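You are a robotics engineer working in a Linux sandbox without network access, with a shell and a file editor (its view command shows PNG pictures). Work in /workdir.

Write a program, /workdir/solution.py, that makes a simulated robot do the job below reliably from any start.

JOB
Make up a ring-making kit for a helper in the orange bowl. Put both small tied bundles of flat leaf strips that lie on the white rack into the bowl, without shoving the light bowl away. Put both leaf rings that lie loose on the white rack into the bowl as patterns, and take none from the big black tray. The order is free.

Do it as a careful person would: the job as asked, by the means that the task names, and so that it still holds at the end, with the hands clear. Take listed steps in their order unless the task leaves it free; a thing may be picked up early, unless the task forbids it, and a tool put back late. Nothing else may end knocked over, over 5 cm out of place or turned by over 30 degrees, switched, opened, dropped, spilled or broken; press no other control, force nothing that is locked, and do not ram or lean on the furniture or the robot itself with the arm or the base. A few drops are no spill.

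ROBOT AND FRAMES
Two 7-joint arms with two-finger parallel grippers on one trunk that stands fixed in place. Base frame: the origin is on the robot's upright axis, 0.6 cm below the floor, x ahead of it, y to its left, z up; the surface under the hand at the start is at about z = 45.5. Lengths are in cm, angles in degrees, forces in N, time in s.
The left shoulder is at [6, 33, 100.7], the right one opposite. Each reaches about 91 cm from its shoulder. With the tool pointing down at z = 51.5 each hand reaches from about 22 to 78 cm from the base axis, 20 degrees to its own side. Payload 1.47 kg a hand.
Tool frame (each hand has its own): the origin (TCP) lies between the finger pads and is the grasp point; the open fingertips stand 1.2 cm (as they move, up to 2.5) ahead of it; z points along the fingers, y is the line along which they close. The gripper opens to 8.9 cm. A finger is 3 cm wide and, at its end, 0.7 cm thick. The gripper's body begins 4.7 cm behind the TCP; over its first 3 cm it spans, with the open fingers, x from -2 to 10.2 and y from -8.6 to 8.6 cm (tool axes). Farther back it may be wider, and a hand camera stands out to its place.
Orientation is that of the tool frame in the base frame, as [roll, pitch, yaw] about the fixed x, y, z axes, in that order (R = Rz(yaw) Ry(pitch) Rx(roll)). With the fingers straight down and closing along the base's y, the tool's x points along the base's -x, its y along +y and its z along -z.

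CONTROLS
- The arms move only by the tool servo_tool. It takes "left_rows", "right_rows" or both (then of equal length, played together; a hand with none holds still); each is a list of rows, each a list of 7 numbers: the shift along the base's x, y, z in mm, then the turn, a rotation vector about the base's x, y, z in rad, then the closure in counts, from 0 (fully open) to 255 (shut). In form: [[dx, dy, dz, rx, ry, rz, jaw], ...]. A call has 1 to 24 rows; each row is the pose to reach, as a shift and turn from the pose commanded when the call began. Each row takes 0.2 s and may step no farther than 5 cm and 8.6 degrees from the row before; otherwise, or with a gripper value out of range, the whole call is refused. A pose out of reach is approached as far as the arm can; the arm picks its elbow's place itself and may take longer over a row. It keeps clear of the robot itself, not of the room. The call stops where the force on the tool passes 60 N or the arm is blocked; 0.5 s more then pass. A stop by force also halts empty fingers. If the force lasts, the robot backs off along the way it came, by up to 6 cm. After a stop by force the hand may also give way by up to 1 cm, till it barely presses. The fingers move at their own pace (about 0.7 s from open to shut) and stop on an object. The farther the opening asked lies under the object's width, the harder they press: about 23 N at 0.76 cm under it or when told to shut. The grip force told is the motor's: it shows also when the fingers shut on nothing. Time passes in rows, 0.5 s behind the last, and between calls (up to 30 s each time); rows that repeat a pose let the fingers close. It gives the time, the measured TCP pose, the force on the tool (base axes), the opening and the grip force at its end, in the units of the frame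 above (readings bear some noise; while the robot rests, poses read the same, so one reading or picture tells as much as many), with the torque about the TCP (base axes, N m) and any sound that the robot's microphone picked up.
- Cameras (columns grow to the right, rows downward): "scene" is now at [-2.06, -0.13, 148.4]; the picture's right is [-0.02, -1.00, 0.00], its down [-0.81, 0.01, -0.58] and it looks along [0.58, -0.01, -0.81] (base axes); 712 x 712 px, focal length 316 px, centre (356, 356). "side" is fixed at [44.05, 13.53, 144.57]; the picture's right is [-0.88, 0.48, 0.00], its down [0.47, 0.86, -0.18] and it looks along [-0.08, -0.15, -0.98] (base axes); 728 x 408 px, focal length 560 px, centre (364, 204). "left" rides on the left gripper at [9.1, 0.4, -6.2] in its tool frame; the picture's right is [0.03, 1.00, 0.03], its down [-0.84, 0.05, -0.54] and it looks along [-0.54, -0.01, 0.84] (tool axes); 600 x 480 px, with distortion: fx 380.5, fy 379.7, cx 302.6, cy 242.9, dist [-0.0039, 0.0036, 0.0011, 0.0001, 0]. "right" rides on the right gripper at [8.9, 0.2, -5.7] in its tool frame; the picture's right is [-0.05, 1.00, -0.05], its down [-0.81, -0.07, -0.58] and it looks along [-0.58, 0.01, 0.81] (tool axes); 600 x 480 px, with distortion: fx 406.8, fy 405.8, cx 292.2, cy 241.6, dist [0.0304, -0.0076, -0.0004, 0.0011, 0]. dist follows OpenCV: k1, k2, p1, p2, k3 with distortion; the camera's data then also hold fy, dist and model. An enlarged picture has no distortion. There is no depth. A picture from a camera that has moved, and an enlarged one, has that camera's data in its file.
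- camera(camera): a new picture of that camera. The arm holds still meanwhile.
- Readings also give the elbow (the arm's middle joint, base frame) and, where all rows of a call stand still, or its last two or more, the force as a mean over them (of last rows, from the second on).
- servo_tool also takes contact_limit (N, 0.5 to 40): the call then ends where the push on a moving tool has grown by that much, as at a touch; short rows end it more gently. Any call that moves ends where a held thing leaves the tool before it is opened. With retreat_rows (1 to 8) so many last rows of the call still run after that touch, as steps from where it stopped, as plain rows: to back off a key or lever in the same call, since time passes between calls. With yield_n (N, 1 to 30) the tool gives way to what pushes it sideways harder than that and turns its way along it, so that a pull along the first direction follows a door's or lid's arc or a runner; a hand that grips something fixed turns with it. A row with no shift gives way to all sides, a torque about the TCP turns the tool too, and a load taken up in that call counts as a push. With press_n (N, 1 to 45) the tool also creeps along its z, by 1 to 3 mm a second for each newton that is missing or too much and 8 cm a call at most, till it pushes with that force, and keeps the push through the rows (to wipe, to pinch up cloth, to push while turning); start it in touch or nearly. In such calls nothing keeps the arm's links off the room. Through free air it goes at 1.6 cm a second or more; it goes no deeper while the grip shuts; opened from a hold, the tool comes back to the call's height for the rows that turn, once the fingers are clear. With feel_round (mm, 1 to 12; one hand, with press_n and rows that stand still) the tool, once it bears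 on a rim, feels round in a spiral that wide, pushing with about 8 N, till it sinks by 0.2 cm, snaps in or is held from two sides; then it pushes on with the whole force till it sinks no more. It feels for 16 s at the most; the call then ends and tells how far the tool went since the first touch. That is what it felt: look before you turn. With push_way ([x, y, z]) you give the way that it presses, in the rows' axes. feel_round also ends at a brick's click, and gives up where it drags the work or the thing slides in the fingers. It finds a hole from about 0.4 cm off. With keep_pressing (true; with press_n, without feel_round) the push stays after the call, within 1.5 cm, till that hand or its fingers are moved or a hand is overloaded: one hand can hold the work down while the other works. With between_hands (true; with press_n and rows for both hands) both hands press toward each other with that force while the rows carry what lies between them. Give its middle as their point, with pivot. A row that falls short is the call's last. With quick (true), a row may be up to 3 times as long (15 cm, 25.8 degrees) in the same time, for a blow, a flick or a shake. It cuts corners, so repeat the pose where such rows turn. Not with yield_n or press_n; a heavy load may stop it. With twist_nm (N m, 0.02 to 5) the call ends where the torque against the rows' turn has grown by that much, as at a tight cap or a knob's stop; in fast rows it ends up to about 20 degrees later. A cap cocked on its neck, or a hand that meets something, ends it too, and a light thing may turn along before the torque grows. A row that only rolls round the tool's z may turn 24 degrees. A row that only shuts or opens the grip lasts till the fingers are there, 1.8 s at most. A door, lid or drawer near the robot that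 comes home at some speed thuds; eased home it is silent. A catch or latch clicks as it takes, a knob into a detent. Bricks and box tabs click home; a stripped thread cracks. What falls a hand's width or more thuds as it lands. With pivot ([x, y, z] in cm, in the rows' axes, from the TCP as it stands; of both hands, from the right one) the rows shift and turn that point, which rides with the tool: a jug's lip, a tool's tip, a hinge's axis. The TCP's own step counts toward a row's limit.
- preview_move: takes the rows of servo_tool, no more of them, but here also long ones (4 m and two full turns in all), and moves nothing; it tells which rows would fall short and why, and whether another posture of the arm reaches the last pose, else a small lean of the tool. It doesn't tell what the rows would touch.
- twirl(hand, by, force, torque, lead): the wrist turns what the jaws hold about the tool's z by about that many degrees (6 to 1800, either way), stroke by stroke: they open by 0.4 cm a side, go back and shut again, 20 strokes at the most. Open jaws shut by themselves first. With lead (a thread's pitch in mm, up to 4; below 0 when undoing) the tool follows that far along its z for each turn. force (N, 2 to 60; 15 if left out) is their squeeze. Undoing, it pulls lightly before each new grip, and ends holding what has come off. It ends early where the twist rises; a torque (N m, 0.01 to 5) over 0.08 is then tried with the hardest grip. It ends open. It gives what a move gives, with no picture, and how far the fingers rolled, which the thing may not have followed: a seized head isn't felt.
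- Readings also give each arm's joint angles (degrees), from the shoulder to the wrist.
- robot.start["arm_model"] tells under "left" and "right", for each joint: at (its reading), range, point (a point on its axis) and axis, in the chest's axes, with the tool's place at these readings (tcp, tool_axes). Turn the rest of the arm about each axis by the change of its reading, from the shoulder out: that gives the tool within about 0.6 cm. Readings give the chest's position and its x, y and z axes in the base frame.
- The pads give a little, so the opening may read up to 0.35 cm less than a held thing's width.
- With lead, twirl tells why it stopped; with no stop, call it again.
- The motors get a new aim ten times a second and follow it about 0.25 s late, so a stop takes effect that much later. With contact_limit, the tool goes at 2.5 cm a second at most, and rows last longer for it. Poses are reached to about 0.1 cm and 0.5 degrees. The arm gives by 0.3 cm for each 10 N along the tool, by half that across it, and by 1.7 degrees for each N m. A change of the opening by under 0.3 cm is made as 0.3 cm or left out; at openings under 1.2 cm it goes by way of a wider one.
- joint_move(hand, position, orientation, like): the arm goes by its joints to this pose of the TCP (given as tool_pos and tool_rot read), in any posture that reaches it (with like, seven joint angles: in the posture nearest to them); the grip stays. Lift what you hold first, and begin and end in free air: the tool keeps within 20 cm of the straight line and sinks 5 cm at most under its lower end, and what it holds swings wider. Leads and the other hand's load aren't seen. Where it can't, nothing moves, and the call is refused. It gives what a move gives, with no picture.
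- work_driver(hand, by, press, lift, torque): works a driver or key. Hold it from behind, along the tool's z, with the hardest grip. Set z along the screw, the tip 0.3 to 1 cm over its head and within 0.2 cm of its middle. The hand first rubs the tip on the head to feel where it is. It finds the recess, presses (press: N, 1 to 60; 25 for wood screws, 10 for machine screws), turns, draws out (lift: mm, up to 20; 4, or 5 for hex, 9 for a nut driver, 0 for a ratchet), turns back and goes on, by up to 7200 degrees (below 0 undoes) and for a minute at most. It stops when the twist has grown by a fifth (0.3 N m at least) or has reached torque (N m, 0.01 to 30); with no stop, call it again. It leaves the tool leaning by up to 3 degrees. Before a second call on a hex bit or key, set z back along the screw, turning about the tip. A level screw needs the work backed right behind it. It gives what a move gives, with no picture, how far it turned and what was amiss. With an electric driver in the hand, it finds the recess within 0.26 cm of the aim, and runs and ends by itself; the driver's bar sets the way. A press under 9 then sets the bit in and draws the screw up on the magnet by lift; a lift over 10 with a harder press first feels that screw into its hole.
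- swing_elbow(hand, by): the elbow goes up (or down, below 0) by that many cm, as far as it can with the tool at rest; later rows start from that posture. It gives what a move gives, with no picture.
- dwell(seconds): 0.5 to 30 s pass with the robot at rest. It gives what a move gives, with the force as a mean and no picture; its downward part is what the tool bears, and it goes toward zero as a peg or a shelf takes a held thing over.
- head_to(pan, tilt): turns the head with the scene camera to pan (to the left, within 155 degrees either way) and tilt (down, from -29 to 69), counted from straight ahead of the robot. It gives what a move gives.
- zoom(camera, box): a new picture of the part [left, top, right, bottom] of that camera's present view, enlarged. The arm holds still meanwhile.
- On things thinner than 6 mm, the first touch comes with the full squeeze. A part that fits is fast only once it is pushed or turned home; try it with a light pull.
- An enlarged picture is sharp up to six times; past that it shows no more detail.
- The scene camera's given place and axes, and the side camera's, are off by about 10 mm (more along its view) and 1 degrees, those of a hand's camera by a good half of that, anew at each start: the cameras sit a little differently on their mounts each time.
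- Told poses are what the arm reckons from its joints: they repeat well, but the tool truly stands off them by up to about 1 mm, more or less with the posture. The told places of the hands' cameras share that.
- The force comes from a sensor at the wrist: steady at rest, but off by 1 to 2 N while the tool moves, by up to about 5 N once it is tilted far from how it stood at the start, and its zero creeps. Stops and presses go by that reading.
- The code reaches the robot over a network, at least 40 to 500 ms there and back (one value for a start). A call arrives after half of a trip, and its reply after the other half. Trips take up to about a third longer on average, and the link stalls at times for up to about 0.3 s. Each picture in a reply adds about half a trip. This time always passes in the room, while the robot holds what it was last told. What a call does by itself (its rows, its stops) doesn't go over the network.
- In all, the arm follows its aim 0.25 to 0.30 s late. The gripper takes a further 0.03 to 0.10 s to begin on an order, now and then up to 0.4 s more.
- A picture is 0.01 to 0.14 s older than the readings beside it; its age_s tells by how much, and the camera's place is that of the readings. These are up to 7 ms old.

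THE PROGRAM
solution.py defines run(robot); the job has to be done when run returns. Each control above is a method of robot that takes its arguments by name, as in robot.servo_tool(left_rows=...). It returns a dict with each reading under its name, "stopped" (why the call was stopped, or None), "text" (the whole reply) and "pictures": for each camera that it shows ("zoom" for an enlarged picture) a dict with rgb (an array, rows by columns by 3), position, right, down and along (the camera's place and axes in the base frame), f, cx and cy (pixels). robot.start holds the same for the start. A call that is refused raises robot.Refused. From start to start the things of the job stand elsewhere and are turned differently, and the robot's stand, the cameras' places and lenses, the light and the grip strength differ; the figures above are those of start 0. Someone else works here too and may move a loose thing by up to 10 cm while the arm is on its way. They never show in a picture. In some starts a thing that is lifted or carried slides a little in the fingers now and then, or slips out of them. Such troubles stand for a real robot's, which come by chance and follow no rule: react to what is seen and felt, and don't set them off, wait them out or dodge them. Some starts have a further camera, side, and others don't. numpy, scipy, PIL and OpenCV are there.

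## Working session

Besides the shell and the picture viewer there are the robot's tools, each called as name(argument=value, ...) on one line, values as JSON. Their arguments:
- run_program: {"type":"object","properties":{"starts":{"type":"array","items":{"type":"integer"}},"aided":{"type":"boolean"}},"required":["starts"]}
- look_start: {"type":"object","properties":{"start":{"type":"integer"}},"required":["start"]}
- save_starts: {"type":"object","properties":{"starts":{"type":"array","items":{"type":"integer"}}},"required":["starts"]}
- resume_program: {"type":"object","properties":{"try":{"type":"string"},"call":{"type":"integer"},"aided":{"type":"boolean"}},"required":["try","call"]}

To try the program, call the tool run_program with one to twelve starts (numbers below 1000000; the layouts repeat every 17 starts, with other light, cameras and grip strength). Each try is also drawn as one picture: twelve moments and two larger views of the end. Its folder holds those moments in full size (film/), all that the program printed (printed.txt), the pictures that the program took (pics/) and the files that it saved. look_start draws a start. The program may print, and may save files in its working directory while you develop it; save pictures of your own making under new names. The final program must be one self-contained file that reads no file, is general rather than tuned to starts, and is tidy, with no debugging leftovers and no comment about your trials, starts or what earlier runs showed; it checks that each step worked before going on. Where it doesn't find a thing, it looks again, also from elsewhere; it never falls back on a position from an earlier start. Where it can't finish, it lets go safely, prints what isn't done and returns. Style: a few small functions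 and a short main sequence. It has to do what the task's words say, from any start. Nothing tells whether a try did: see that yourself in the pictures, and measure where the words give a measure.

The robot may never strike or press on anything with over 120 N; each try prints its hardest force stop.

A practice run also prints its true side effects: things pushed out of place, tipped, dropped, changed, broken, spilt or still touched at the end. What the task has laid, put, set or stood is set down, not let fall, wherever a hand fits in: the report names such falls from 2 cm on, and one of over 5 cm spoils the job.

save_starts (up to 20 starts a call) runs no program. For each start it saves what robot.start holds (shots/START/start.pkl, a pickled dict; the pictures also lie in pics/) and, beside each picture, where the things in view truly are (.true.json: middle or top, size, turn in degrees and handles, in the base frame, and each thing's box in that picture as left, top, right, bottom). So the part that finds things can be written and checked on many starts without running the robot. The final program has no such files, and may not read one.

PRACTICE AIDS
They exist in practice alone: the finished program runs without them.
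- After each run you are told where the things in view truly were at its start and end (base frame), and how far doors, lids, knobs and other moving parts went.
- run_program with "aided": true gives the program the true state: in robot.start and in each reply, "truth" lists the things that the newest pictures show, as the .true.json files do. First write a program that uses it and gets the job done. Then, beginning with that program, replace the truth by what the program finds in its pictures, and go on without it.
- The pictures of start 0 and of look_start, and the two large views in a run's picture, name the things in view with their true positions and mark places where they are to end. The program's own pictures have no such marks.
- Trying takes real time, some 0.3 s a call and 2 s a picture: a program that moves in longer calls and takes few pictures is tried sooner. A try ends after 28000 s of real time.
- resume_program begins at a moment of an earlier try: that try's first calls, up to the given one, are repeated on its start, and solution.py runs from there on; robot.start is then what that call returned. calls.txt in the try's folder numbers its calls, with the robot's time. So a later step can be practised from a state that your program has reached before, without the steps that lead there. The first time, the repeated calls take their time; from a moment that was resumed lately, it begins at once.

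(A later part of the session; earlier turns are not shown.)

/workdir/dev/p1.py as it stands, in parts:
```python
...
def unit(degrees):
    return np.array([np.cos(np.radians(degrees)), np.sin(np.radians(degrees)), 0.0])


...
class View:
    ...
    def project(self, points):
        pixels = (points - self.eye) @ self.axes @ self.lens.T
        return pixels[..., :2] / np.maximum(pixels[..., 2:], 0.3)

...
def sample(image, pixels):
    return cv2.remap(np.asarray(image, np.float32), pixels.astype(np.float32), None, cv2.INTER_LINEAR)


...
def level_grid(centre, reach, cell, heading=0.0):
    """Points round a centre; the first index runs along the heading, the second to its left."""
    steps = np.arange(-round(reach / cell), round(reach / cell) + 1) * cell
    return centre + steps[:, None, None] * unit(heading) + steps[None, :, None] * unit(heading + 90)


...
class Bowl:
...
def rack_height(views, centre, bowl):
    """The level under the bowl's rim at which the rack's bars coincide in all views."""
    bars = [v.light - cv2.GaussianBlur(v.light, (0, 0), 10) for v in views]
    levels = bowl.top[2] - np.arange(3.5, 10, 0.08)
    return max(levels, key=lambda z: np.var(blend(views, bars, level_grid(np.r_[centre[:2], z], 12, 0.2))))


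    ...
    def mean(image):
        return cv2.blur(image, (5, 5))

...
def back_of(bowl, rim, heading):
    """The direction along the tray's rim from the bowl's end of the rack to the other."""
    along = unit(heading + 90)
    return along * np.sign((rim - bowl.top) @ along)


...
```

```bash
cd /workdir; ls; ls dev runs; cat dev/p1.py
```

```text
dev
pics
runs
shots
solution.py
start0
tools_show.py
dev:
base.py
cam.py
collect.py
data.py
mont.py
p1.py
t1.py
t2.py
t3.py
t4.py
vis.py

runs:
002_start10
004_start0
005_start0
006_start0
007_start0
008_start0
008_start10
008_start8
009_start0
009_start10
009_start8
010_start1
010_start11
010_start13
010_start15
010_start16
010_start2
010_start3
010_start4
010_start5
010_start7
"""Put the two loose leaf rings and the two tied strip bundles into the orange bowl.

Lengths are in cm and angles in degrees, in the base frame. A tool pose is
[x, y, z, heading, roll, pitch]: heading is where the hand's camera stands out to,
roll tilts the closing line, and pitch swings the fingers toward the heading.
"""
import itertools
from dataclasses import dataclass, replace

import cv2
import numpy as np
from scipy import ndimage
from scipy.optimize import least_squares, minimize
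from scipy.spatial.transform import Rotation

UP = np.array([0.0, 0.0, 1.0])
FULL_OPENING = 8.89
CAMERA_ON_TOOL, CAMERA_TILT = np.array([9.0, 0.0, -6.0]), 34.0
SURVEY_HEIGHT = 40.0
# Length, width and height of the things, for a bowl of 10 cm radius; refined in the pictures.
SIZES = {"ring": np.array([4.1, 4.1, 3.4]), "bundle": np.array([16.6, 3.6, 2.6])}


class Trouble(Exception):
    """A step did not work out."""


# ---------------------------------------------------------------- geometry

def unit(degrees):
    return np.array([np.cos(np.radians(degrees)), np.sin(np.radians(degrees)), 0.0])


def bearing(vector):
    return np.degrees(np.arctan2(vector[..., 1], vector[..., 0]))


def wrap(degrees):
    return (degrees + 180) % 360 - 180


def turn(angles):
    return Rotation.from_euler("ZXY", np.asarray(angles) * [1, 1, -1], degrees=True).as_matrix()


def tool_axes(pose):
    return turn(pose[..., 3:]) * [1, -1, -1]


def tip_lead(opening):
    """How far the fingertips stand ahead of the TCP."""
    return np.interp(opening, [0, 2, 3.7, 5.4, 6.8, 8.9], [2.45, 2.5, 2.4, 2.2, 1.9, 1.2])


def lattice(*axes):
    return np.stack(np.meshgrid(*axes, indexing="ij"), -1).reshape(-1, len(axes))


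# ---------------------------------------------------------------- pictures

class View:
    """A picture without lens distortion, with the pose of its camera."""

    def __init__(self, picture):
        self.lens = np.array([[picture["f"], 0, picture["cx"]],
                              [0, picture.get("fy", picture["f"]), picture["cy"]], [0, 0, 1.0]])
        distortion = np.array(picture.get("dist", np.zeros(5)), float)
        rgb = np.ascontiguousarray(picture["rgb"], np.uint8)
        self.rgb = cv2.undistort(rgb, self.lens, distortion)
        self.valid = cv2.undistort(np.full(rgb.shape[:2], 255, np.uint8), self.lens, distortion) // 255
        self.told_eye = np.array(picture["position"], float)
        self.told_turn = Rotation.from_matrix(np.array([picture[k] for k in ("right", "down", "along")]).T)
        self.remount(np.zeros(6))

    def remount(self, error):
        self.eye = self.told_eye + self.told_turn.apply(error[:3])
        self.axes = (self.told_turn * Rotation.from_rotvec(error[3:], degrees=True)).as_matrix()

    def mask_fingers(self, pose, opening):
        for side in (-1, 1):
            corners = [[x, side * (opening / 2 + y), tip_lead(opening) - back] for x in (-2.3, 2.3)
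                       for y, back in ((-0.8, -0.8), (1.7, -0.8), (2.2, 3.5), (4, 5), (-0.8, 5))]
            pixels = self.project(pose[:3] + corners @ tool_axes(pose).T)
            cv2.fillConvexPoly(self.valid, cv2.convexHull(pixels.astype(np.int32)), 0)

    def white(self):
        """The colour cast, from the palest pixels."""
        pixels = self.rgb[self.rgb.max(2) < 250].astype(float)
        pale = np.median(pixels[pixels.min(1) >= np.percentile(pixels.min(1), 92)], 0) + 1
        return pale / pale.mean()

    def classify(self, white):
        rgb = cv2.GaussianBlur((self.rgb / white).astype(np.float32), (0, 0), 0.9)
        red, green, blue = cv2.split(rgb)
        hue, saturation, value = cv2.split(cv2.cvtColor(rgb, cv2.COLOR_RGB2HSV))
        self.greenness = (green - 0.75 * red - 0.25 * blue) / (green + 15)
        self.leaf = np.clip((self.greenness - 0.035) / 0.08, 0, 1)
        self.orange = (hue > 12) & (hue < 52) & (saturation > 0.55) & (value > 55)
        self.leaf[self.orange] = 0
        self.light = np.log(rgb.mean(2) + 20)
        self.layers = np.dstack([self.leaf, self.light, self.valid])
        return self

    def project(self, points):
        pixels = (points - self.eye) @ self.axes @ self.lens.T
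        return pixels[..., :2] / np.maximum(pixels[..., 2:], 0.3)

    def rays(self, pixels):
        rays = np.c_[pixels, np.ones(len(pixels))] @ np.linalg.inv(self.lens).T @ self.axes.T
        return rays / np.linalg.norm(rays, axis=1, keepdims=True)

    def on_level(self, pixels, z):
        rays = self.rays(pixels)
        return self.eye + rays * ((z - self.eye[2]) / np.minimum(rays[:, 2], -0.05))[:, None]

    def level_map(self, z):
        """The homography from x, y at height z to pixels."""
        return self.lens @ self.axes.T @ np.c_[np.eye(3)[:, :2], z * UP - self.eye]


def sample(image, pixels):
    return cv2.remap(np.asarray(image, np.float32), pixels.astype(np.float32), None, cv2.INTER_LINEAR)


def blend(views, images, points):
    """The mean of the views' images at a grid of points."""
    total = count = 0
    for view, image in zip(views, images):
        pixels = view.project(points)
        seen = sample(view.valid, pixels)
        total, count = total + seen * sample(image, pixels), count + seen
    return total / np.maximum(count, min(len(views), 1.5))


def level_grid(centre, reach, cell, heading=0.0):
    """Points round a centre; the first index runs along the heading, the second to its left."""
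    steps = np.arange(-round(reach / cell), round(reach / cell) + 1) * cell
    return centre + steps[:, None, None] * unit(heading) + steps[None, :, None] * unit(heading + 90)


def mount_error(views):
    """The shift and turn of a hand's camera that make its pictures agree with one another."""
    sift = cv2.SIFT_create(2500, contrastThreshold=0.015)
    found = [(v, *sift.detectAndCompute(cv2.cvtColor(v.rgb, cv2.COLOR_RGB2GRAY), v.valid)) for v in views]
    pairs = []
    for (a, keys_a, looks_a), (b, keys_b, looks_b) in itertools.combinations(found, 2):
        if 4 < np.linalg.norm(a.eye - b.eye) < 28 and min(len(keys_a), len(keys_b)) > 10:
            matches = [keys_a[m.queryIdx].pt + keys_b[m.trainIdx].pt
                       for m, other in cv2.BFMatcher().knnMatch(looks_a, looks_b, k=2)
                       if m.distance < 0.75 * other.distance]
            pairs.append((a, b, np.reshape(matches, (-1, 4))))

    def misses(error):
        for view in views:
            view.remount(error)
        out = [0.5 * error]
        for a, b, pixels in pairs:
            normals = np.cross(a.rays(pixels[:, :2]), b.eye - a.eye)
            out.append(400 * np.sum(normals * b.rays(pixels[:, 2:]), 1) / np.linalg.norm(normals, axis=1))
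        return np.concatenate(out)

    error = np.zeros(6)
    for scale in (8, 3, 1):
        error = least_squares(misses, error, loss="cauchy", f_scale=scale).x
    return error


# ---------------------------------------------------------------- the bowl and the workplace

@dataclass
class Bowl:
    top: np.ndarray  # the middle of the rim
    radius: float


def orange_outlines(view):
    mask = cv2.morphologyEx(view.orange.astype(np.uint8), cv2.MORPH_OPEN, np.ones((3, 3)))
    return [c[:, 0] for c in cv2.findContours(mask, cv2.RETR_EXTERNAL, cv2.CHAIN_APPROX_NONE)[0] if len(c) > 60]


def spot_bowl(view, z):
    """The roundest orange patch of a bowl's size in a head picture, put at height z."""
    best, best_fill = None, 0.65
    for outline in orange_outlines(view):
        flat = view.on_level(outline, z)[:, :2].astype(np.float32)
        centre, radius = cv2.minEnclosingCircle(flat)
        fill = cv2.contourArea(flat) / (np.pi * radius ** 2)
        if 6.5 < radius < 13 and np.hypot(*centre) < 100 and fill > best_fill:
            best, best_fill = Bowl(np.r_[centre, z], radius), fill
    return best


def spot_tray(view, bowl):
    """A point amid the tray's near rim, and the heading across it: a long dark band
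    with the pale rack before it and nothing but leaves behind it."""
    cell, reach = 0.5, 75
    grey = view.greenness < 0.05
    around = sample(view.light, view.project(level_grid(bowl.top, 22, cell)))
    bright = np.percentile(around, 93)
    cues = [grey & (view.light > bright - 0.5) & (view.greenness > -0.04), grey & (view.light < bright - 0.7), view.leaf]
    best = (-np.inf, None, None)
    for heading in range(0, 360, 2):
        grid = level_grid(bowl.top, reach, cell, heading)[round((reach + 5) / cell):, 50:-50]
        pixels = view.project(grid)
        pale, dark, leaf = (cv2.blur(sample(cue, pixels), (round(50 / cell), 1)) for cue in cues)

        def band(cue, start, end):
            return np.roll(cv2.blur(cue, (1, round((end - start) / cell))), -round((start + end) / 2 / cell), 0)

        score = band(pale, -9, -3) * band(dark, 0, 1) * np.maximum(band(leaf - 3 * pale, 2, 26), 0) ** 2
        at = np.unravel_index(np.argmax(score[:round(40 / cell)]), score.shape)
        if score[at] > best[0]:
            best = (score[at], grid[at], heading)
    return best[1:]


def fit_bowl(views, guess, known_size=False):
    """The rim's circle from the edges of the orange patches; None if too little of it shows."""
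    edges = []
    for view in views:
        inner = cv2.erode(view.valid, np.ones((7, 7)), borderValue=0)
        patches = [o for o in orange_outlines(view) if cv2.contourArea(o) > 1500 and
                   np.linalg.norm(view.on_level(o, guess.top[2]).mean(0) - guess.top) < 18]
        if patches:
            pixels = np.concatenate(patches)
            hull = cv2.polylines(np.zeros_like(inner), [cv2.convexHull(pixels)], True, 1, 5)
            edges.append((view, pixels[(inner * hull)[pixels[:, 1], pixels[:, 0]] > 0]))
    if sum(len(pixels) for _, pixels in edges) < 80:
        return None
    start = np.r_[guess.top, guess.radius]

    def spokes(free):
        circle = np.r_[free, start[len(free):]]
        return np.concatenate([v.on_level(pixels, circle[2]) for v, pixels in edges]) - circle[:3], circle

    def misses(free):
        lines, circle = spokes(free)
        return np.linalg.norm(lines, axis=1) - circle[3]

    free = start[:2 if known_size else 4]
    for scale in (3, 0.6, 0.15):
        free = least_squares(misses, free, loss="cauchy", f_scale=scale).x
    lines, circle = spokes(free)
    arc = 10 * len(np.unique(bearing(lines[abs(misses(free)) < 0.35]) // 10))
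    return Bowl(circle[:3], circle[3]) if arc >= 100 and 7 < circle[3] < 13 else None


def rack_height(views, centre, bowl):
    """The level under the bowl's rim at which the rack's bars coincide in all views."""
    bars = [v.light - cv2.GaussianBlur(v.light, (0, 0), 10) for v in views]
    levels = bowl.top[2] - np.arange(3.5, 10, 0.08)
    return max(levels, key=lambda z: np.var(blend(views, bars, level_grid(np.r_[centre[:2], z], 12, 0.2))))


def stereo_heights(view, others, floor):
    """The height of what each pixel of the halved view shows; NaN where the others don't confirm it."""
    def halved(image):
        return cv2.resize(image.astype(np.float32), None, fx=0.5, fy=0.5, interpolation=cv2.INTER_AREA)

    def mean(image):
        return cv2.blur(image, (5, 5))

    half = np.array([[0.5, 0, -0.25], [0, 0.5, -0.25], [0, 0, 1]])
    own = halved(view.light) - 4
    own_mean, own_spread = mean(own), mean(own * own) - mean(own) ** 2
    layers = [(other, halved(other.light) - 4, halved(other.valid)) for other in others]
    best, heights = np.full_like(own, 0.6), np.full_like(own, np.nan)
    for z in floor + SURVEY_HEIGHT - 1 / np.linspace(1 / (SURVEY_HEIGHT + 1), 1 / (SURVEY_HEIGHT - 19), 100):
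        first = second = np.zeros_like(own)
        for other, *images in layers:
            warp = half @ other.level_map(z) @ np.linalg.inv(half @ view.level_map(z))
            light, seen = (cv2.warpPerspective(image, warp, own.shape[::-1], flags=cv2.INTER_LINEAR | cv2.WARP_INVERSE_MAP)
                           for image in images)
            level = mean(light)
            likeness = 2 * (mean(light * own) - level * own_mean) / (mean(light * light) - level ** 2 + own_spread + 1e-4)
            likeness *= mean(seen) > 0.99
            first, second = np.maximum(first, likeness), np.maximum(second, np.minimum(first, likeness))
        score = mean(first + second) / 2 + (0.15 if abs(z - floor) < 0.4 else 0)
        heights[score > best] = z
        best = np.maximum(best, score)
    return np.where(mean(halved(view.valid)) > 0.99, heights, np.nan)


def point_cloud(views, floor):
    """Surface points, and for each the number of views that agree on it."""
    maps = [stereo_heights(v, sorted(views, key=lambda o: np.linalg.norm(o.eye - v.eye))[1:6], floor) for v in views]
    points = np.concatenate([v.on_level(np.argwhere(np.isfinite(m))[:, ::-1] * 2 + 0.5, m[np.isfinite(m)])
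                             for v, m in zip(views, maps)])
    votes = sum(abs(ndimage.map_coordinates(m, v.project(points).T[::-1] / 2 - 0.25, order=0) - points[:, 2]) < 0.45
                for v, m in zip(views, maps))
    return points[votes >= 2], votes[votes >= 2]


def fit_tray(points, floor, rim, heading):
    """Refine the tray's near rim: the longest level line of points near the rough one.
    Gives a point on its outer top edge and the heading across it."""
    near = points[(abs((points - rim) @ unit(heading)) < 7) & (abs(points[:, 2] - floor - 8.5) < 3.5)] - rim
    best = (0, None, None)
    for angle in heading + np.arange(-10, 10.1, 0.5):
        cells = np.c_[near @ unit(angle), near[:, 2] + rim[2] - floor, near @ unit(angle + 90)]
        counts, (across, high, _) = np.histogramdd(cells, (np.arange(-7, 7, 0.25), np.arange(5, 12, 0.25), np.arange(-40, 40, 1.5)))
        length = np.minimum(ndimage.uniform_filter(counts, (3, 3, 1)), 0.5).sum(2)
        i, j = np.unravel_index(np.argmax(length), length.shape)
        if length[i, j] > best[0]:
            best = (length[i, j], angle, cells[(abs(cells[:, 0] - across[i]) < 1.5) & (abs(cells[:, 1] - high[j] - 0.12) < 0.5)])
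    length, angle, cells = best
    if length < 5:
        raise Trouble("the tray's rim is not in the pictures")
    edge = rim + unit(angle) * (np.median(cells[:, 0]) - 0.1)
    return np.r_[edge[:2], floor + np.median(cells[:, 1])], angle


class Site:
    """The workplace as measured: rack height, bowl, tray rim, and the height of all that stands round."""
    CELL, REACH, TALL = 0.5, 60, 19.0

    def __init__(self, views, bowl, rim, heading):
        self.bowl = fit_bowl(views, bowl)
        if self.bowl is None:
            raise Trouble("the bowl is not in the hand's pictures")
        self.floor = rack_height(views, rim - 12 * unit(heading), self.bowl)
        points, votes = point_cloud(views, self.floor)
        self.rim, self.heading = fit_tray(points[votes >= 3], self.floor, rim, heading)
        self.centre = np.r_[(self.rim - 15 * unit(self.heading))[:2], self.floor]
        self.grid = level_grid(self.centre, self.REACH, self.CELL)
        self.relief = self.map_relief(points, votes)

    def cells(self, points):
        index = np.rint((points[..., :2] - self.grid[0, 0, :2]) / self.CELL).astype(int)
        return tuple(np.moveaxis(np.clip(index, 0, len(self.grid) - 1), -1, 0))

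    def past_rim(self, points):
        return (points - self.rim) @ unit(self.heading)

    def from_bowl(self, points):
        return np.linalg.norm((points - self.bowl.top)[..., :2], axis=-1)

    def in_sight(self, eye, point):
        """Whether neither the tray nor the bowl hides a point."""
        def at_height(z):
            return point + (eye - point) * (z - point[2]) / (eye[2] - point[2])

        return self.past_rim(at_height(self.rim[2])) < -1 and self.from_bowl(at_height(self.bowl.top[2])) > self.bowl.radius + 0.5

    def map_relief(self, points, votes):
        """Heights over the rack of the crate, the plants and the wall; what wasn't seen counts as tall."""
        heights = points[:, 2] - self.floor
        low, relief = np.zeros(self.grid.shape[:2], bool), np.zeros(self.grid.shape[:2])
        low[self.cells(points[heights < 4.2])] = True
        low = ndimage.binary_opening(ndimage.binary_closing(low, iterations=2), iterations=2)
        high = (heights > 4.2) & (votes >= 3)
        np.maximum.at(relief, self.cells(points[high]), heights[high])
        back = back_of(self.bowl, self.rim, self.heading)
        front = np.percentile(self.grid[low] @ back, 1)
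        known = ((self.grid @ back < front + 3) | (self.past_rim(self.grid) > -2)
                 | (self.from_bowl(self.grid) < self.bowl.radius + 1.5))
        blocked = ndimage.binary_opening(~(low | known), iterations=5)
        overhang = ndimage.binary_dilation(blocked, iterations=8) & ~known & (relief > 0)
        blocked = ndimage.binary_closing(np.pad(blocked | overhang, 6, "edge"), iterations=6)[6:-6, 6:-6]
        return np.where(blocked & ~known, self.TALL, 0.0)


def back_of(bowl, rim, heading):
    """The direction along the tray's rim from the bowl's end of the rack to the other."""
    along = unit(heading + 90)
    return along * np.sign((rim - bowl.top) @ along)


# ---------------------------------------------------------------- rings and bundles

@dataclass
class Thing:
    kind: str
    centre: np.ndarray
    angles: np.ndarray  # heading, roll and pitch; a roll of 90 lays it on its side
    size: np.ndarray
    score: float = 0.0

    def corners(self):
        if self.kind == "ring":
            shape = np.array([unit(a) + z * UP for a in range(0, 360, 20) for z in (-1, 1)])
        else:
            shape = lattice((-1, 1), (-1, 1), (-1, 1))
        return self.centre + (shape * self.size / 2) @ turn(self.angles).T


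def outline_score(views, corners):
    """How well a convex shape's outline has leaf just inside it and an edge on it; 1 at best."""
    total = count = 0
    for view in views:
        hull = cv2.convexHull(view.project(corners).astype(np.float32))[:, 0]
        sides = np.roll(hull, -1, 0) - hull
        lengths = np.linalg.norm(sides, axis=1) + 1e-6
        ends = np.cumsum(lengths)
        stops = (np.arange(60) + 0.5) / 60 * ends[-1]
        side = np.searchsorted(ends, stops)
        ways = sides[side] / lengths[side, None]
        outline = hull[side] + ways * (stops - ends[side] + lengths[side])[:, None]
        outward = ways[:, ::-1] * [1, -1] * 0.22 * view.lens[0, 0] / np.linalg.norm(corners.mean(0) - view.eye)
        (leaf, beside), (light, light_beside), (seen, seen_beside) = sample(
            view.layers, np.stack([outline - outward, outline + outward])).transpose(2, 0, 1)
        edge = np.clip(leaf - beside + np.minimum(abs(light - light_beside), 0.4), 0, 1)
        total += np.sum(seen * seen_beside * (leaf * edge - 0.5 * (1 - leaf)))
        count += np.sum(seen * seen_beside)
    return total / max(count, 35 * min(len(views), 3))


def settle(views, thing, floor, resize=True):
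    """Shift, turn and scale a thing that rests on the rack till its outline fits the views."""
    def changed(step):
        size = thing.size * (1 + 0.1 * np.tanh(step[3]) * resize)
        centre = np.r_[thing.centre[:2] + step[:2], floor + abs(turn(thing.angles)[2]) @ size / 2]
        return replace(thing, centre=centre, size=size, angles=thing.angles + [100 / size[0] * step[2], 0, 0])

    fit = minimize(lambda step: -outline_score(views, changed(step).corners()), np.zeros(4), method="Nelder-Mead",
                   options={"initial_simplex": np.r_[np.zeros((1, 4)), 0.5 * np.eye(4)] - 0.1, "xatol": 0.04, "fatol": 0.003, "maxfev": 120})
    return replace(changed(fit.x), score=-fit.fun)


def tie_offset(views, bundle, reach=3.0):
    """Where the string crosses a bundle's upper face, from its middle, and how clearly."""
    axes = turn(bundle.angles)
    up = 1 + np.argmax(abs(axes[2, 1:]))
    top = bundle.centre + axes[:, up] * np.sign(axes[2, up]) * bundle.size[up] / 2
    along = np.arange(-reach - 1, reach + 1, 0.05)
    across = np.linspace(-0.25, 0.25, 9) * bundle.size[3 - up]
    face = blend(views, [v.greenness for v in views], top + along[:, None, None] * axes[:, 0] + across[:, None] * axes[:, 3 - up])
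    dip = ndimage.grey_closing(face, (21, 1)) - face
    dip = ndimage.gaussian_filter1d(np.median(ndimage.maximum_filter(dip, (7, 1)), 1), 3)[20:-20]
    return along[20 + np.argmax(dip)], dip.max()


def peaks(score, spacing, count):
    tops = np.argwhere((score == ndimage.maximum_filter(score, spacing)) & (score > 0.12))
    return sorted(map(tuple, tops), key=lambda at: -score[at])[:count]


def rough_things(views, site, kind):
    """Likely places on the open rack, by matching a footprint to the leaf colour."""
    cell, size = 0.25, SIZES[kind] * site.bowl.radius / 10
    grid = level_grid(site.centre + 0.6 * size[2] * UP, 42, cell)
    leaf = blend(views, [v.leaf for v in views], grid)
    on_rack = (site.past_rim(grid) < 0) & (site.relief[site.cells(grid)] == 0) & (site.from_bowl(grid) > site.bowl.radius - 0.5)
    leaf[(site.past_rim(grid) > 1.5) | (site.from_bowl(grid) < site.bowl.radius - 2)] = 0
    patch = level_grid(np.zeros(3), size[0] / 2 + 2, cell)
    headings = np.arange(0, 180, 6) if kind == "bundle" else [0]
    scores = []
    for heading in headings:
        beyond = np.max(abs(patch @ turn([heading, 0, 0])) - size / 2, -1)
        if kind == "ring":
            beyond = np.linalg.norm(patch, axis=-1) - size[0] / 2 - 0.2
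        inside, around = (beyond < 0) & (beyond > -1.0), (beyond > 0.6) & (beyond < 1.6)
        scores.append(cv2.filter2D(leaf, -1, inside / inside.sum() - 0.9 * around / around.sum()) * on_rack)
    for at in peaks(np.max(scores, 0), 13, 10):
        heading = headings[np.argmax([score[at] for score in scores])]
        on_side = [heading] if kind == "bundle" else [0, 45, 90, 135]
        yield [Thing(kind, grid[at], np.array(angles, float), size) for angles in [(heading, 0, 0)] + [(h, 90, 0) for h in on_side]]


def find_things(views, site, kind):
    """The rings or bundles on the open rack, the surest first."""
    found = []
    for guesses in rough_things(views, site, kind):
        clear = [v for v in views if site.in_sight(v.eye, guesses[0].centre)]
        if len(clear) < 2:
            continue
        thing = max((settle(clear, guess, site.floor) for guess in guesses), key=lambda t: t.score - 0.0003 * t.angles[1])
        if kind == "bundle":
            offset, clarity = tie_offset(clear, thing)
            thing.tie = (offset, clarity)
        found.append(thing)
    found.sort(key=lambda t: -t.score)
    return [t for i, t in enumerate(found) if all(np.linalg.norm(t.centre - o.centre) > 2.5 for o in found[:i])]
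```

```bash
cd /workdir; cat dev/collect.py; echo ------; cat dev/data.py; echo -----; cat dev/t4.py; echo ----; cat dev/mont.py
```

```text
import numpy as np, pickle, cv2
from scipy.spatial.transform import Rotation as Rot

def axes(angles):
    """Tool axes for (heading, roll, pitch)"""
    a = np.asarray(angles, float) * [1, 1, -1]
    return Rot.from_euler('ZXY', a, degrees=True).as_matrix() * [1, -1, -1]

def unit(deg): return np.array([np.cos(np.radians(deg)), np.sin(np.radians(deg)), 0.])

class Arm:
    def __init__(s, robot, side):
        s.robot, s.side, s.r, s.width = robot, side, robot.start, 8.89
        s.sign = 1 if side=='left' else -1
        s.shoulder = np.array([6, 33*s.sign, 100.7])
    @property
    def pos(s): return np.array(s.r[s.side+'_tool_pos'])
    @property
    def rot(s): return Rot.from_euler('xyz', s.r[s.side+'_tool_rot'], degrees=True).as_matrix()
    @property
    def angles(s):
        a = Rot.from_matrix(s.rot*[1,-1,-1]).as_euler('ZXY', degrees=True)*[1,1,-1]
        az = s.bearing(s.pos); a[0] = az+(a[0]-az+180)%360-180
        return a
    def bearing(s, p): return np.degrees(np.arctan2(p[1]-s.shoulder[1], p[0]-s.shoulder[0]))
    def move(s, pos=None, angles=None, width=None, step=4.0, hold=1, **kw):
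        goal = np.r_[s.pos if pos is None else pos, s.angles if angles is None else angles]
        if width is not None: s.width = width
        while True:
            here = np.r_[s.pos, s.angles]; d = goal-here
            n = int(max(1, np.ceil(np.linalg.norm(d[:3])/step), np.ceil(np.linalg.norm(d[3:])/6.5)))
            rows = []
            for t in list(np.arange(1,n+1)/n)+[1]*hold:
                w = Rot.from_matrix(axes(here[3:]+t*d[3:]) @ s.rot.T).as_rotvec()
                rows.append(np.r_[10*t*d[:3], w, np.clip(255*(1-s.width/8.89),0,255)].tolist())
            s.r = s.robot.servo_tool(**{s.side+'_rows': rows[:24]}, **kw)
            if n <= 24 or s.r['stopped']: break
        pass #print(s.side, np.round(goal,1).tolist(), 'err', np.round(np.linalg.norm(s.pos-goal[:3]),2), s.r['stopped'], s.r[s.side+'_joint angles'], 'F', s.r[s.side+'_wrist_force'], 'open', s.r[s.side+'_opening'], s.r[s.side+'_grip_force'])
        return s.r
    def park(s):
        s.r = s.robot.joint_move(hand=s.side, position=[42, 45*s.sign, 85], orientation=Rot.from_matrix(axes([-100*s.sign,0,0])).as_euler('xyz', degrees=True).tolist(), like=[-18*s.sign*s.sign,0,0,140,0,40,-118])
        pass #print(s.side, 'park', s.pos, s.r[s.side+'_joint angles'], s.r['stopped'], s.r['clock'])
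    def look(s, eye, target, heading):
        along = (target-eye)/np.linalg.norm(target-eye)
        for k in range(10):
            loc = Rot.from_euler('z', -heading, degrees=True).apply(along)
            ang = [heading, np.degrees(np.arctan2(loc[1], -loc[2])), 34+np.degrees(np.arcsin(loc[0]))]
            p = eye - axes(ang) @ [9,0,-6]; z=axes(ang)[:,2]
            d = p-24.7*z-s.shoulder
            if np.hypot(d@z, np.linalg.norm(np.cross(d,z))-7.6)<61: break
            heading += 10*s.sign
        s.move(p, ang)
        return s.robot.camera(camera=s.side)

def run(robot):
    L, R = Arm(robot,'left'), Arm(robot,'right')
    L.park(); R.park()
    out = {'start': robot.start}
    r = robot.camera(camera='scene'); out['scene'] = r
    bowl = [t for t in r['truth']+robot.start['truth'] if 'bowl' in t['name']][0]
    c = np.r_[bowl['centre'][:2], bowl['foot_top_z'][0]]
    p = r['pictures']['scene']; d = c-p['position']
    u, v = [p['f']*(d@p[k])/(d@p['along'])+356 for k in ('right','down')]
    out['zoom'] = robot.zoom(camera='scene', box=[int(u-150),int(v-150),int(u+150),int(v+150)])
    yaw = 88 if c[1]>30 else 0
    U, V, Z = unit(yaw), unit(yaw-90), np.array([0,0,1.])
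    far = c+30*U+20*V
    A = L if far[1]>0 else R
    out['side']=A.side
    views=[]
    for eu,ev,tu,tv,h in [(0,-1,0,3,130),(-2,11,0,11,95),(0,23,2,20,60),(2,35,4,24,95),(14,34,14,24,125),(12,22,12,20,135),(12,9,10,12,100),(23,9,22,16,50),(25,21,24,22,45),(24,33,24,24,60)]:
        eye=c+eu*U+ev*V+38*Z
        az=np.degrees(np.arctan2(*(eye-A.shoulder)[1::-1]))
        r=A.look(eye, c+tu*U+tv*V, az-A.sign*h); r['reading']=A.r; views.append(r)
    out['views']=views
    pickle.dump(out, open('out.pkl','wb'))
------
import pickle,glob,numpy as np
from scipy.spatial.transform import Rotation as Rot
RUNS=sorted(glob.glob('/workdir/runs/009*/out.pkl')+glob.glob('/workdir/runs/010*/out.pkl'),key=lambda f:int(f.split('start')[1].split('/')[0]))
def get(f,View):
    o=pickle.load(open(f,'rb')); s=o['side']; V=[]; th={}
    for r in o['views']:
        q=r['reading']
        V.append(View(r['pictures'][s],(np.array(q[s+'_tool_pos']),Rot.from_euler('xyz',q[s+'_tool_rot'],degrees=True).as_matrix(),q[s+'_opening'])))
        for t in r['truth']: th[(t['name'],tuple(np.round(t['centre'])))]=t
    T=list(th.values())
    bowl=[t for t in T if 'bowl' in t['name']][0]
    z=bowl['foot_top_z'][0]
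    return V,dict(bowl=bowl,z=z,bundles=[t for t in T if 'fresh' in t['name']],rings=[t for t in T if t['name']=='leaf ring' and t['tilt']<8 and abs(t['foot_top_z'][0]-z)<.2],all=T,n=f.split('start')[1].split('/')[0],o=o)
-----
from p1 import *; import pickle,glob,time,json
from data import RUNS
for f in RUNS+sorted(glob.glob('../shots/*/start.pkl')):
    o=pickle.load(open(f,'rb')); st=o.get('start',o)
    v=View((o['scene'] if 'views' in o else o)['pictures']['scene']); v.classify(v.white()); t=time.time()
    b=spot_bowl(v,49)
    if b is None: print(f,'no bowl'); continue
    rim,h=spot_tray(v,b)
    print(f.split('/')[-2],b.top[:2].round(1),round(b.radius,1),h,((rim-b.top)@unit(h)).round(1),((rim-b.top)@unit(h+90)).round(1),v.white().round(2),round(time.time()-t,1))
----
import sys,cv2,numpy as np
def mont(ims,cols=3,scale=1):
    h=max(i.shape[0] for i in ims);w=max(i.shape[1] for i in ims)
    ims=[cv2.copyMakeBorder(i,0,h-i.shape[0],0,w-i.shape[1],0) for i in ims]
    while len(ims)%cols: ims.append(ims[0]*0)
    m=np.vstack([np.hstack(ims[i:i+cols]) for i in range(0,len(ims),cols)])
    return cv2.resize(m,None,fx=scale,fy=scale,interpolation=cv2.INTER_AREA) if scale!=1 else m
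if __name__=='__main__':
    ims=[]
    for f in sys.argv[3:]:
        i=cv2.imread(f); cv2.putText(i,f.split('/')[-1][:-4],(4,16),0,.55,(0,0,255),2); ims.append(i)
    cv2.imwrite('/workdir/pics/m.png',mont(ims,int(sys.argv[1]),float(sys.argv[2])))
```

```bash
cd /workdir; ls runs/009_start10/pics runs/010_start4/pics; python3 dev/mont.py 2 1 runs/009_start10/pics/*_scene.png runs/010_start4/pics/*_scene.png
```

```text
runs/009_start10/pics:
000_left.json
000_left.png
000_right.json
000_right.png
000_scene.json
000_scene.png
000_side.json
000_side.png
004_scene.json
004_scene.png
005_zoom.json
005_zoom.png
007_left.json
007_left.png
010_left.json
010_left.png
012_left.json
012_left.png
015_left.json
015_left.png
017_left.json
017_left.png
019_left.json
019_left.png
022_left.json
022_left.png
024_left.json
024_left.png
027_left.json
027_left.png
029_left.json
029_left.png

runs/010_start4/pics:
000_left.json
000_left.png
000_right.json
000_right.png
000_scene.json
000_scene.png
000_side.json
000_side.png
003_scene.json
003_scene.png
004_zoom.json
004_zoom.png
007_right.json
007_right.png
009_right.json
009_right.png
012_right.json
012_right.png
014_right.json
014_right.png
017_right.json
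017_right.png
019_right.json
019_right.png
022_right.json
022_right.png
024_right.json
024_right.png
027_right.json
027_right.png
029_right.json
029_right.png
```

View /workdir/pics/m.png

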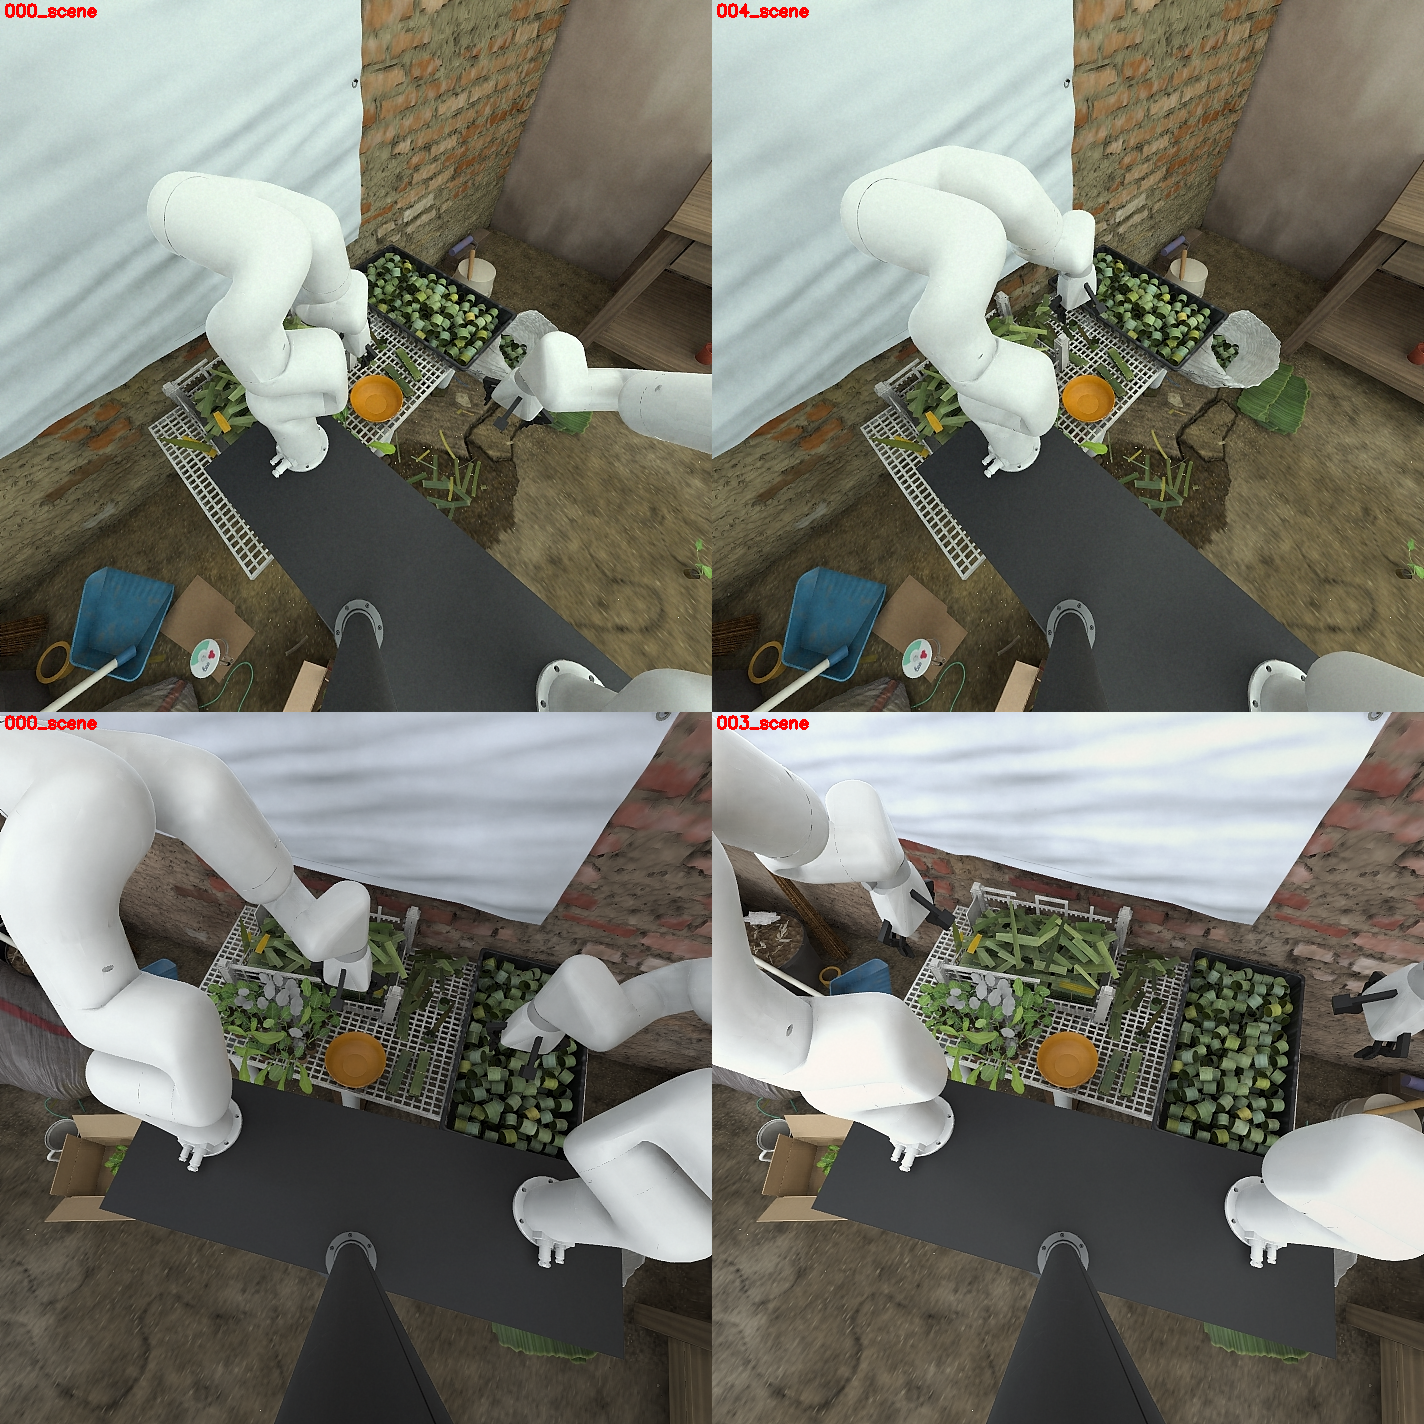

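```bash
cd /workdir/dev; python3 - <<'E'
s=open('p1.py').read()
a=s.index('def spot_tray'); b=s.index('def fit_bowl')
s=s[:a]+'''def spot_tray(view, bowl):
    """A point on the tray's near rim, and the heading across it: a long dark band
    with the pale rack before it and nothing but leaves behind it."""
    cell, reach = 0.5, 70
    grey = view.greenness < 0.05
    bright = np.percentile(sample(view.light, view.project(level_grid(bowl.top, 22, cell))), 93)
    cues = [grey & (view.light > bright - 0.5) & (view.greenness > -0.04), grey & (view.light < bright - 0.7), view.leaf]
    across, gaps = np.arange(0, reach, cell), np.arange(14, 44, cell)

    def band(cue, start, end):
        return np.array([cue[(across >= gap + start) & (across < gap + end)].mean() for gap in gaps])

    best = (-np.inf, None, None)
    for heading in range(0, 360, 2):
        along = np.arange(-8, 36, cell)[:, None] * back_of(bowl, heading)
        pixels = view.project(bowl.top + across[:, None, None] * unit(heading) + along)
        pale, dark, leaf = (sample(cue, pixels).mean(1) for cue in cues)
        score = band(pale, -9, -3) * band(dark, 0, 1) * np.maximum(band(leaf - 3 * pale, 2, 26), 0) ** 2
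        if score.max() > best[0]:
            best = (score.max(), bowl.top + gaps[np.argmax(score)] * unit(heading), heading)
    return best[1:]


'''+s[b:]
a=s.index('def back_of'); b=s.index('# ---------------------------------------------------------------- rings')
s=s[:a]+s[b:]
s=s.replace('def spot_tray','''def back_of(bowl, heading):
    """The direction along the tray's rim that leads away from the robot."""
    along = unit(heading + 90)
    return along if along @ bowl.top > 0 else -along


def spot_tray''')
s=s.replace('''        self.floor = rack_height(views, rim - 12 * unit(heading), self.bowl)''','''        self.floor = rack_height(views, rim - 12 * unit(heading) + 10 * back_of(bowl, heading), self.bowl)''')
s=s.replace('''        self.centre = np.r_[(self.rim - 15 * unit(self.heading))[:2], self.floor]''','''        self.back = back_of(self.bowl, self.heading)
        self.centre = np.r_[(self.rim - 15 * unit(self.heading) + 15 * self.back)[:2], self.floor]''')
s=s.replace('''        back = back_of(self.bowl, self.rim, self.heading)
        front = np.percentile(self.grid[low] @ back, 1)
        known = ((self.grid @ back <''','''        front = np.percentile(self.grid[low] @ self.back, 1)
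        known = ((self.grid @ self.back <''')
open('p1.py','w').write(s)
E
python3 t4.py
```

```text
009_start0 [41.  19.3] 10.9 270 32.5 0.0 [1. 1. 1.] 0.4
010_start1 [34.8 15.7] 10.1 270 31.0 0.0 [0.92 1.02 1.05] 0.3
010_start2 [39.7 11.6] 10.4 270 29.0 -0.0 [0.99 0.99 1.02] 0.4
010_start3 [35.6 20.2] 10.0 272 29.5 0.0 [0.98 1.01 1.  ] 0.4
010_start4 [40.1 12.8] 9.4 266 28.0 0.0 [0.99 1.01 1.  ] 0.4
010_start5 [35.1 12.9] 8.8 270 25.5 -0.0 [0.96 0.97 1.07] 0.4
010_start7 [33.6 23.4] 9.8 274 30.5 0.0 [0.94 1.02 1.03] 0.3
009_start8 [38.7 21.7] 9.1 276 28.5 0.0 [0.96 0.99 1.04] 0.4
009_start10 [39.2 35.6] 9.9 352 28.5 0.0 [0.97 1.03 1.  ] 0.4
010_start11 [37.3 18.7] 9.5 264 31.0 -0.0 [1.03 1.   0.97] 0.4
010_start13 [33.5  9. ] 10.6 266 31.0 0.0 [0.93 1.02 1.05] 0.4
010_start15 [41.7 11.4] 10.8 264 32.0 0.0 [0.96 0.99 1.05] 0.4
010_start16 [37.  10.7] 9.9 270 32.5 0.0 [0.98 1.   1.01] 0.4
0 [40.9 19.3] 10.8 270 32.5 0.0 [1.02 1.   0.98] 0.4
1 [35.  15.7] 10.1 270 31.0 0.0 [0.94 1.02 1.04] 0.4
10 [39.2 35.5] 9.9 356 29.5 0.0 [0.96 1.03 1.  ] 0.4
11 [37.3 18.7] 9.5 264 30.5 0.0 [1.03 1.   0.97] 0.4
12 [38.8 13.4] 9.9 266 31.5 0.0 [0.98 1.02 1.  ] 0.4
13 [33.6  9. ] 10.5 266 31.0 0.0 [0.96 1.03 1.01] 0.4
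14 [34.3 17.8] 10.3 258 33.0 0.0 [0.98 1.02 1.  ] 0.4
15 [41.7 11.4] 10.8 252 34.5 0.0 [0.96 1.   1.04] 0.4
16 [37.  10.7] 9.9 268 31.5 0.0 [0.98 1.01 1.01] 0.4
17 [38.6 20.3] 10.7 260 29.5 0.0 [0.94 1.03 1.03] 0.4
18 [34.8 15.2] 10.1 270 31.0 0.0 [0.98 1.   1.01] 0.4
19 [39.5 14.6] 10.7 272 29.5 0.0 [0.96 1.01 1.04] 0.4
2 [39.6 11.6] 10.4 270 29.0 -0.0 [0.99 0.99 1.02] 0.4
23 [36.  13.3] 9.4 270 28.0 -0.0 [0.97 0.97 1.06] 0.4
27 [39.9 35.9] 9.8 354 29.5 0.0 [0.97 1.01 1.02] 0.4
3 [35.7 20.2] 10.0 272 29.5 0.0 [0.98 1.01 1.  ] 0.4
4 [40.2 12.8] 9.2 244 27.0 0.0 [0.99 1.01 1.01] 0.4
40 [33.6 14.4] 8.9 270 26.5 -0.0 [0.98 0.99 1.03] 0.4
44 [40.1 36.6] 9.8 356 29.0 0.0 [1.02 0.96 1.01] 0.4
5 [35.  12.9] 8.7 266 25.0 0.0 [0.98 0.97 1.05] 0.4
61 [40.6 36.8] 10.0 356 30.5 0.0 [1.02 0.96 1.02] 0.4
7 [33.6 23.4] 9.8 256 26.5 0.0 [0.94 1.02 1.03] 0.4
8 [38.7 21.7] 9.1 276 28.5 0.0 [0.97 1.   1.04] 0.4
9 [40.3 16.6] 10.2 260 27.0 -0.0 [0.93 1.03 1.03] 0.4
```

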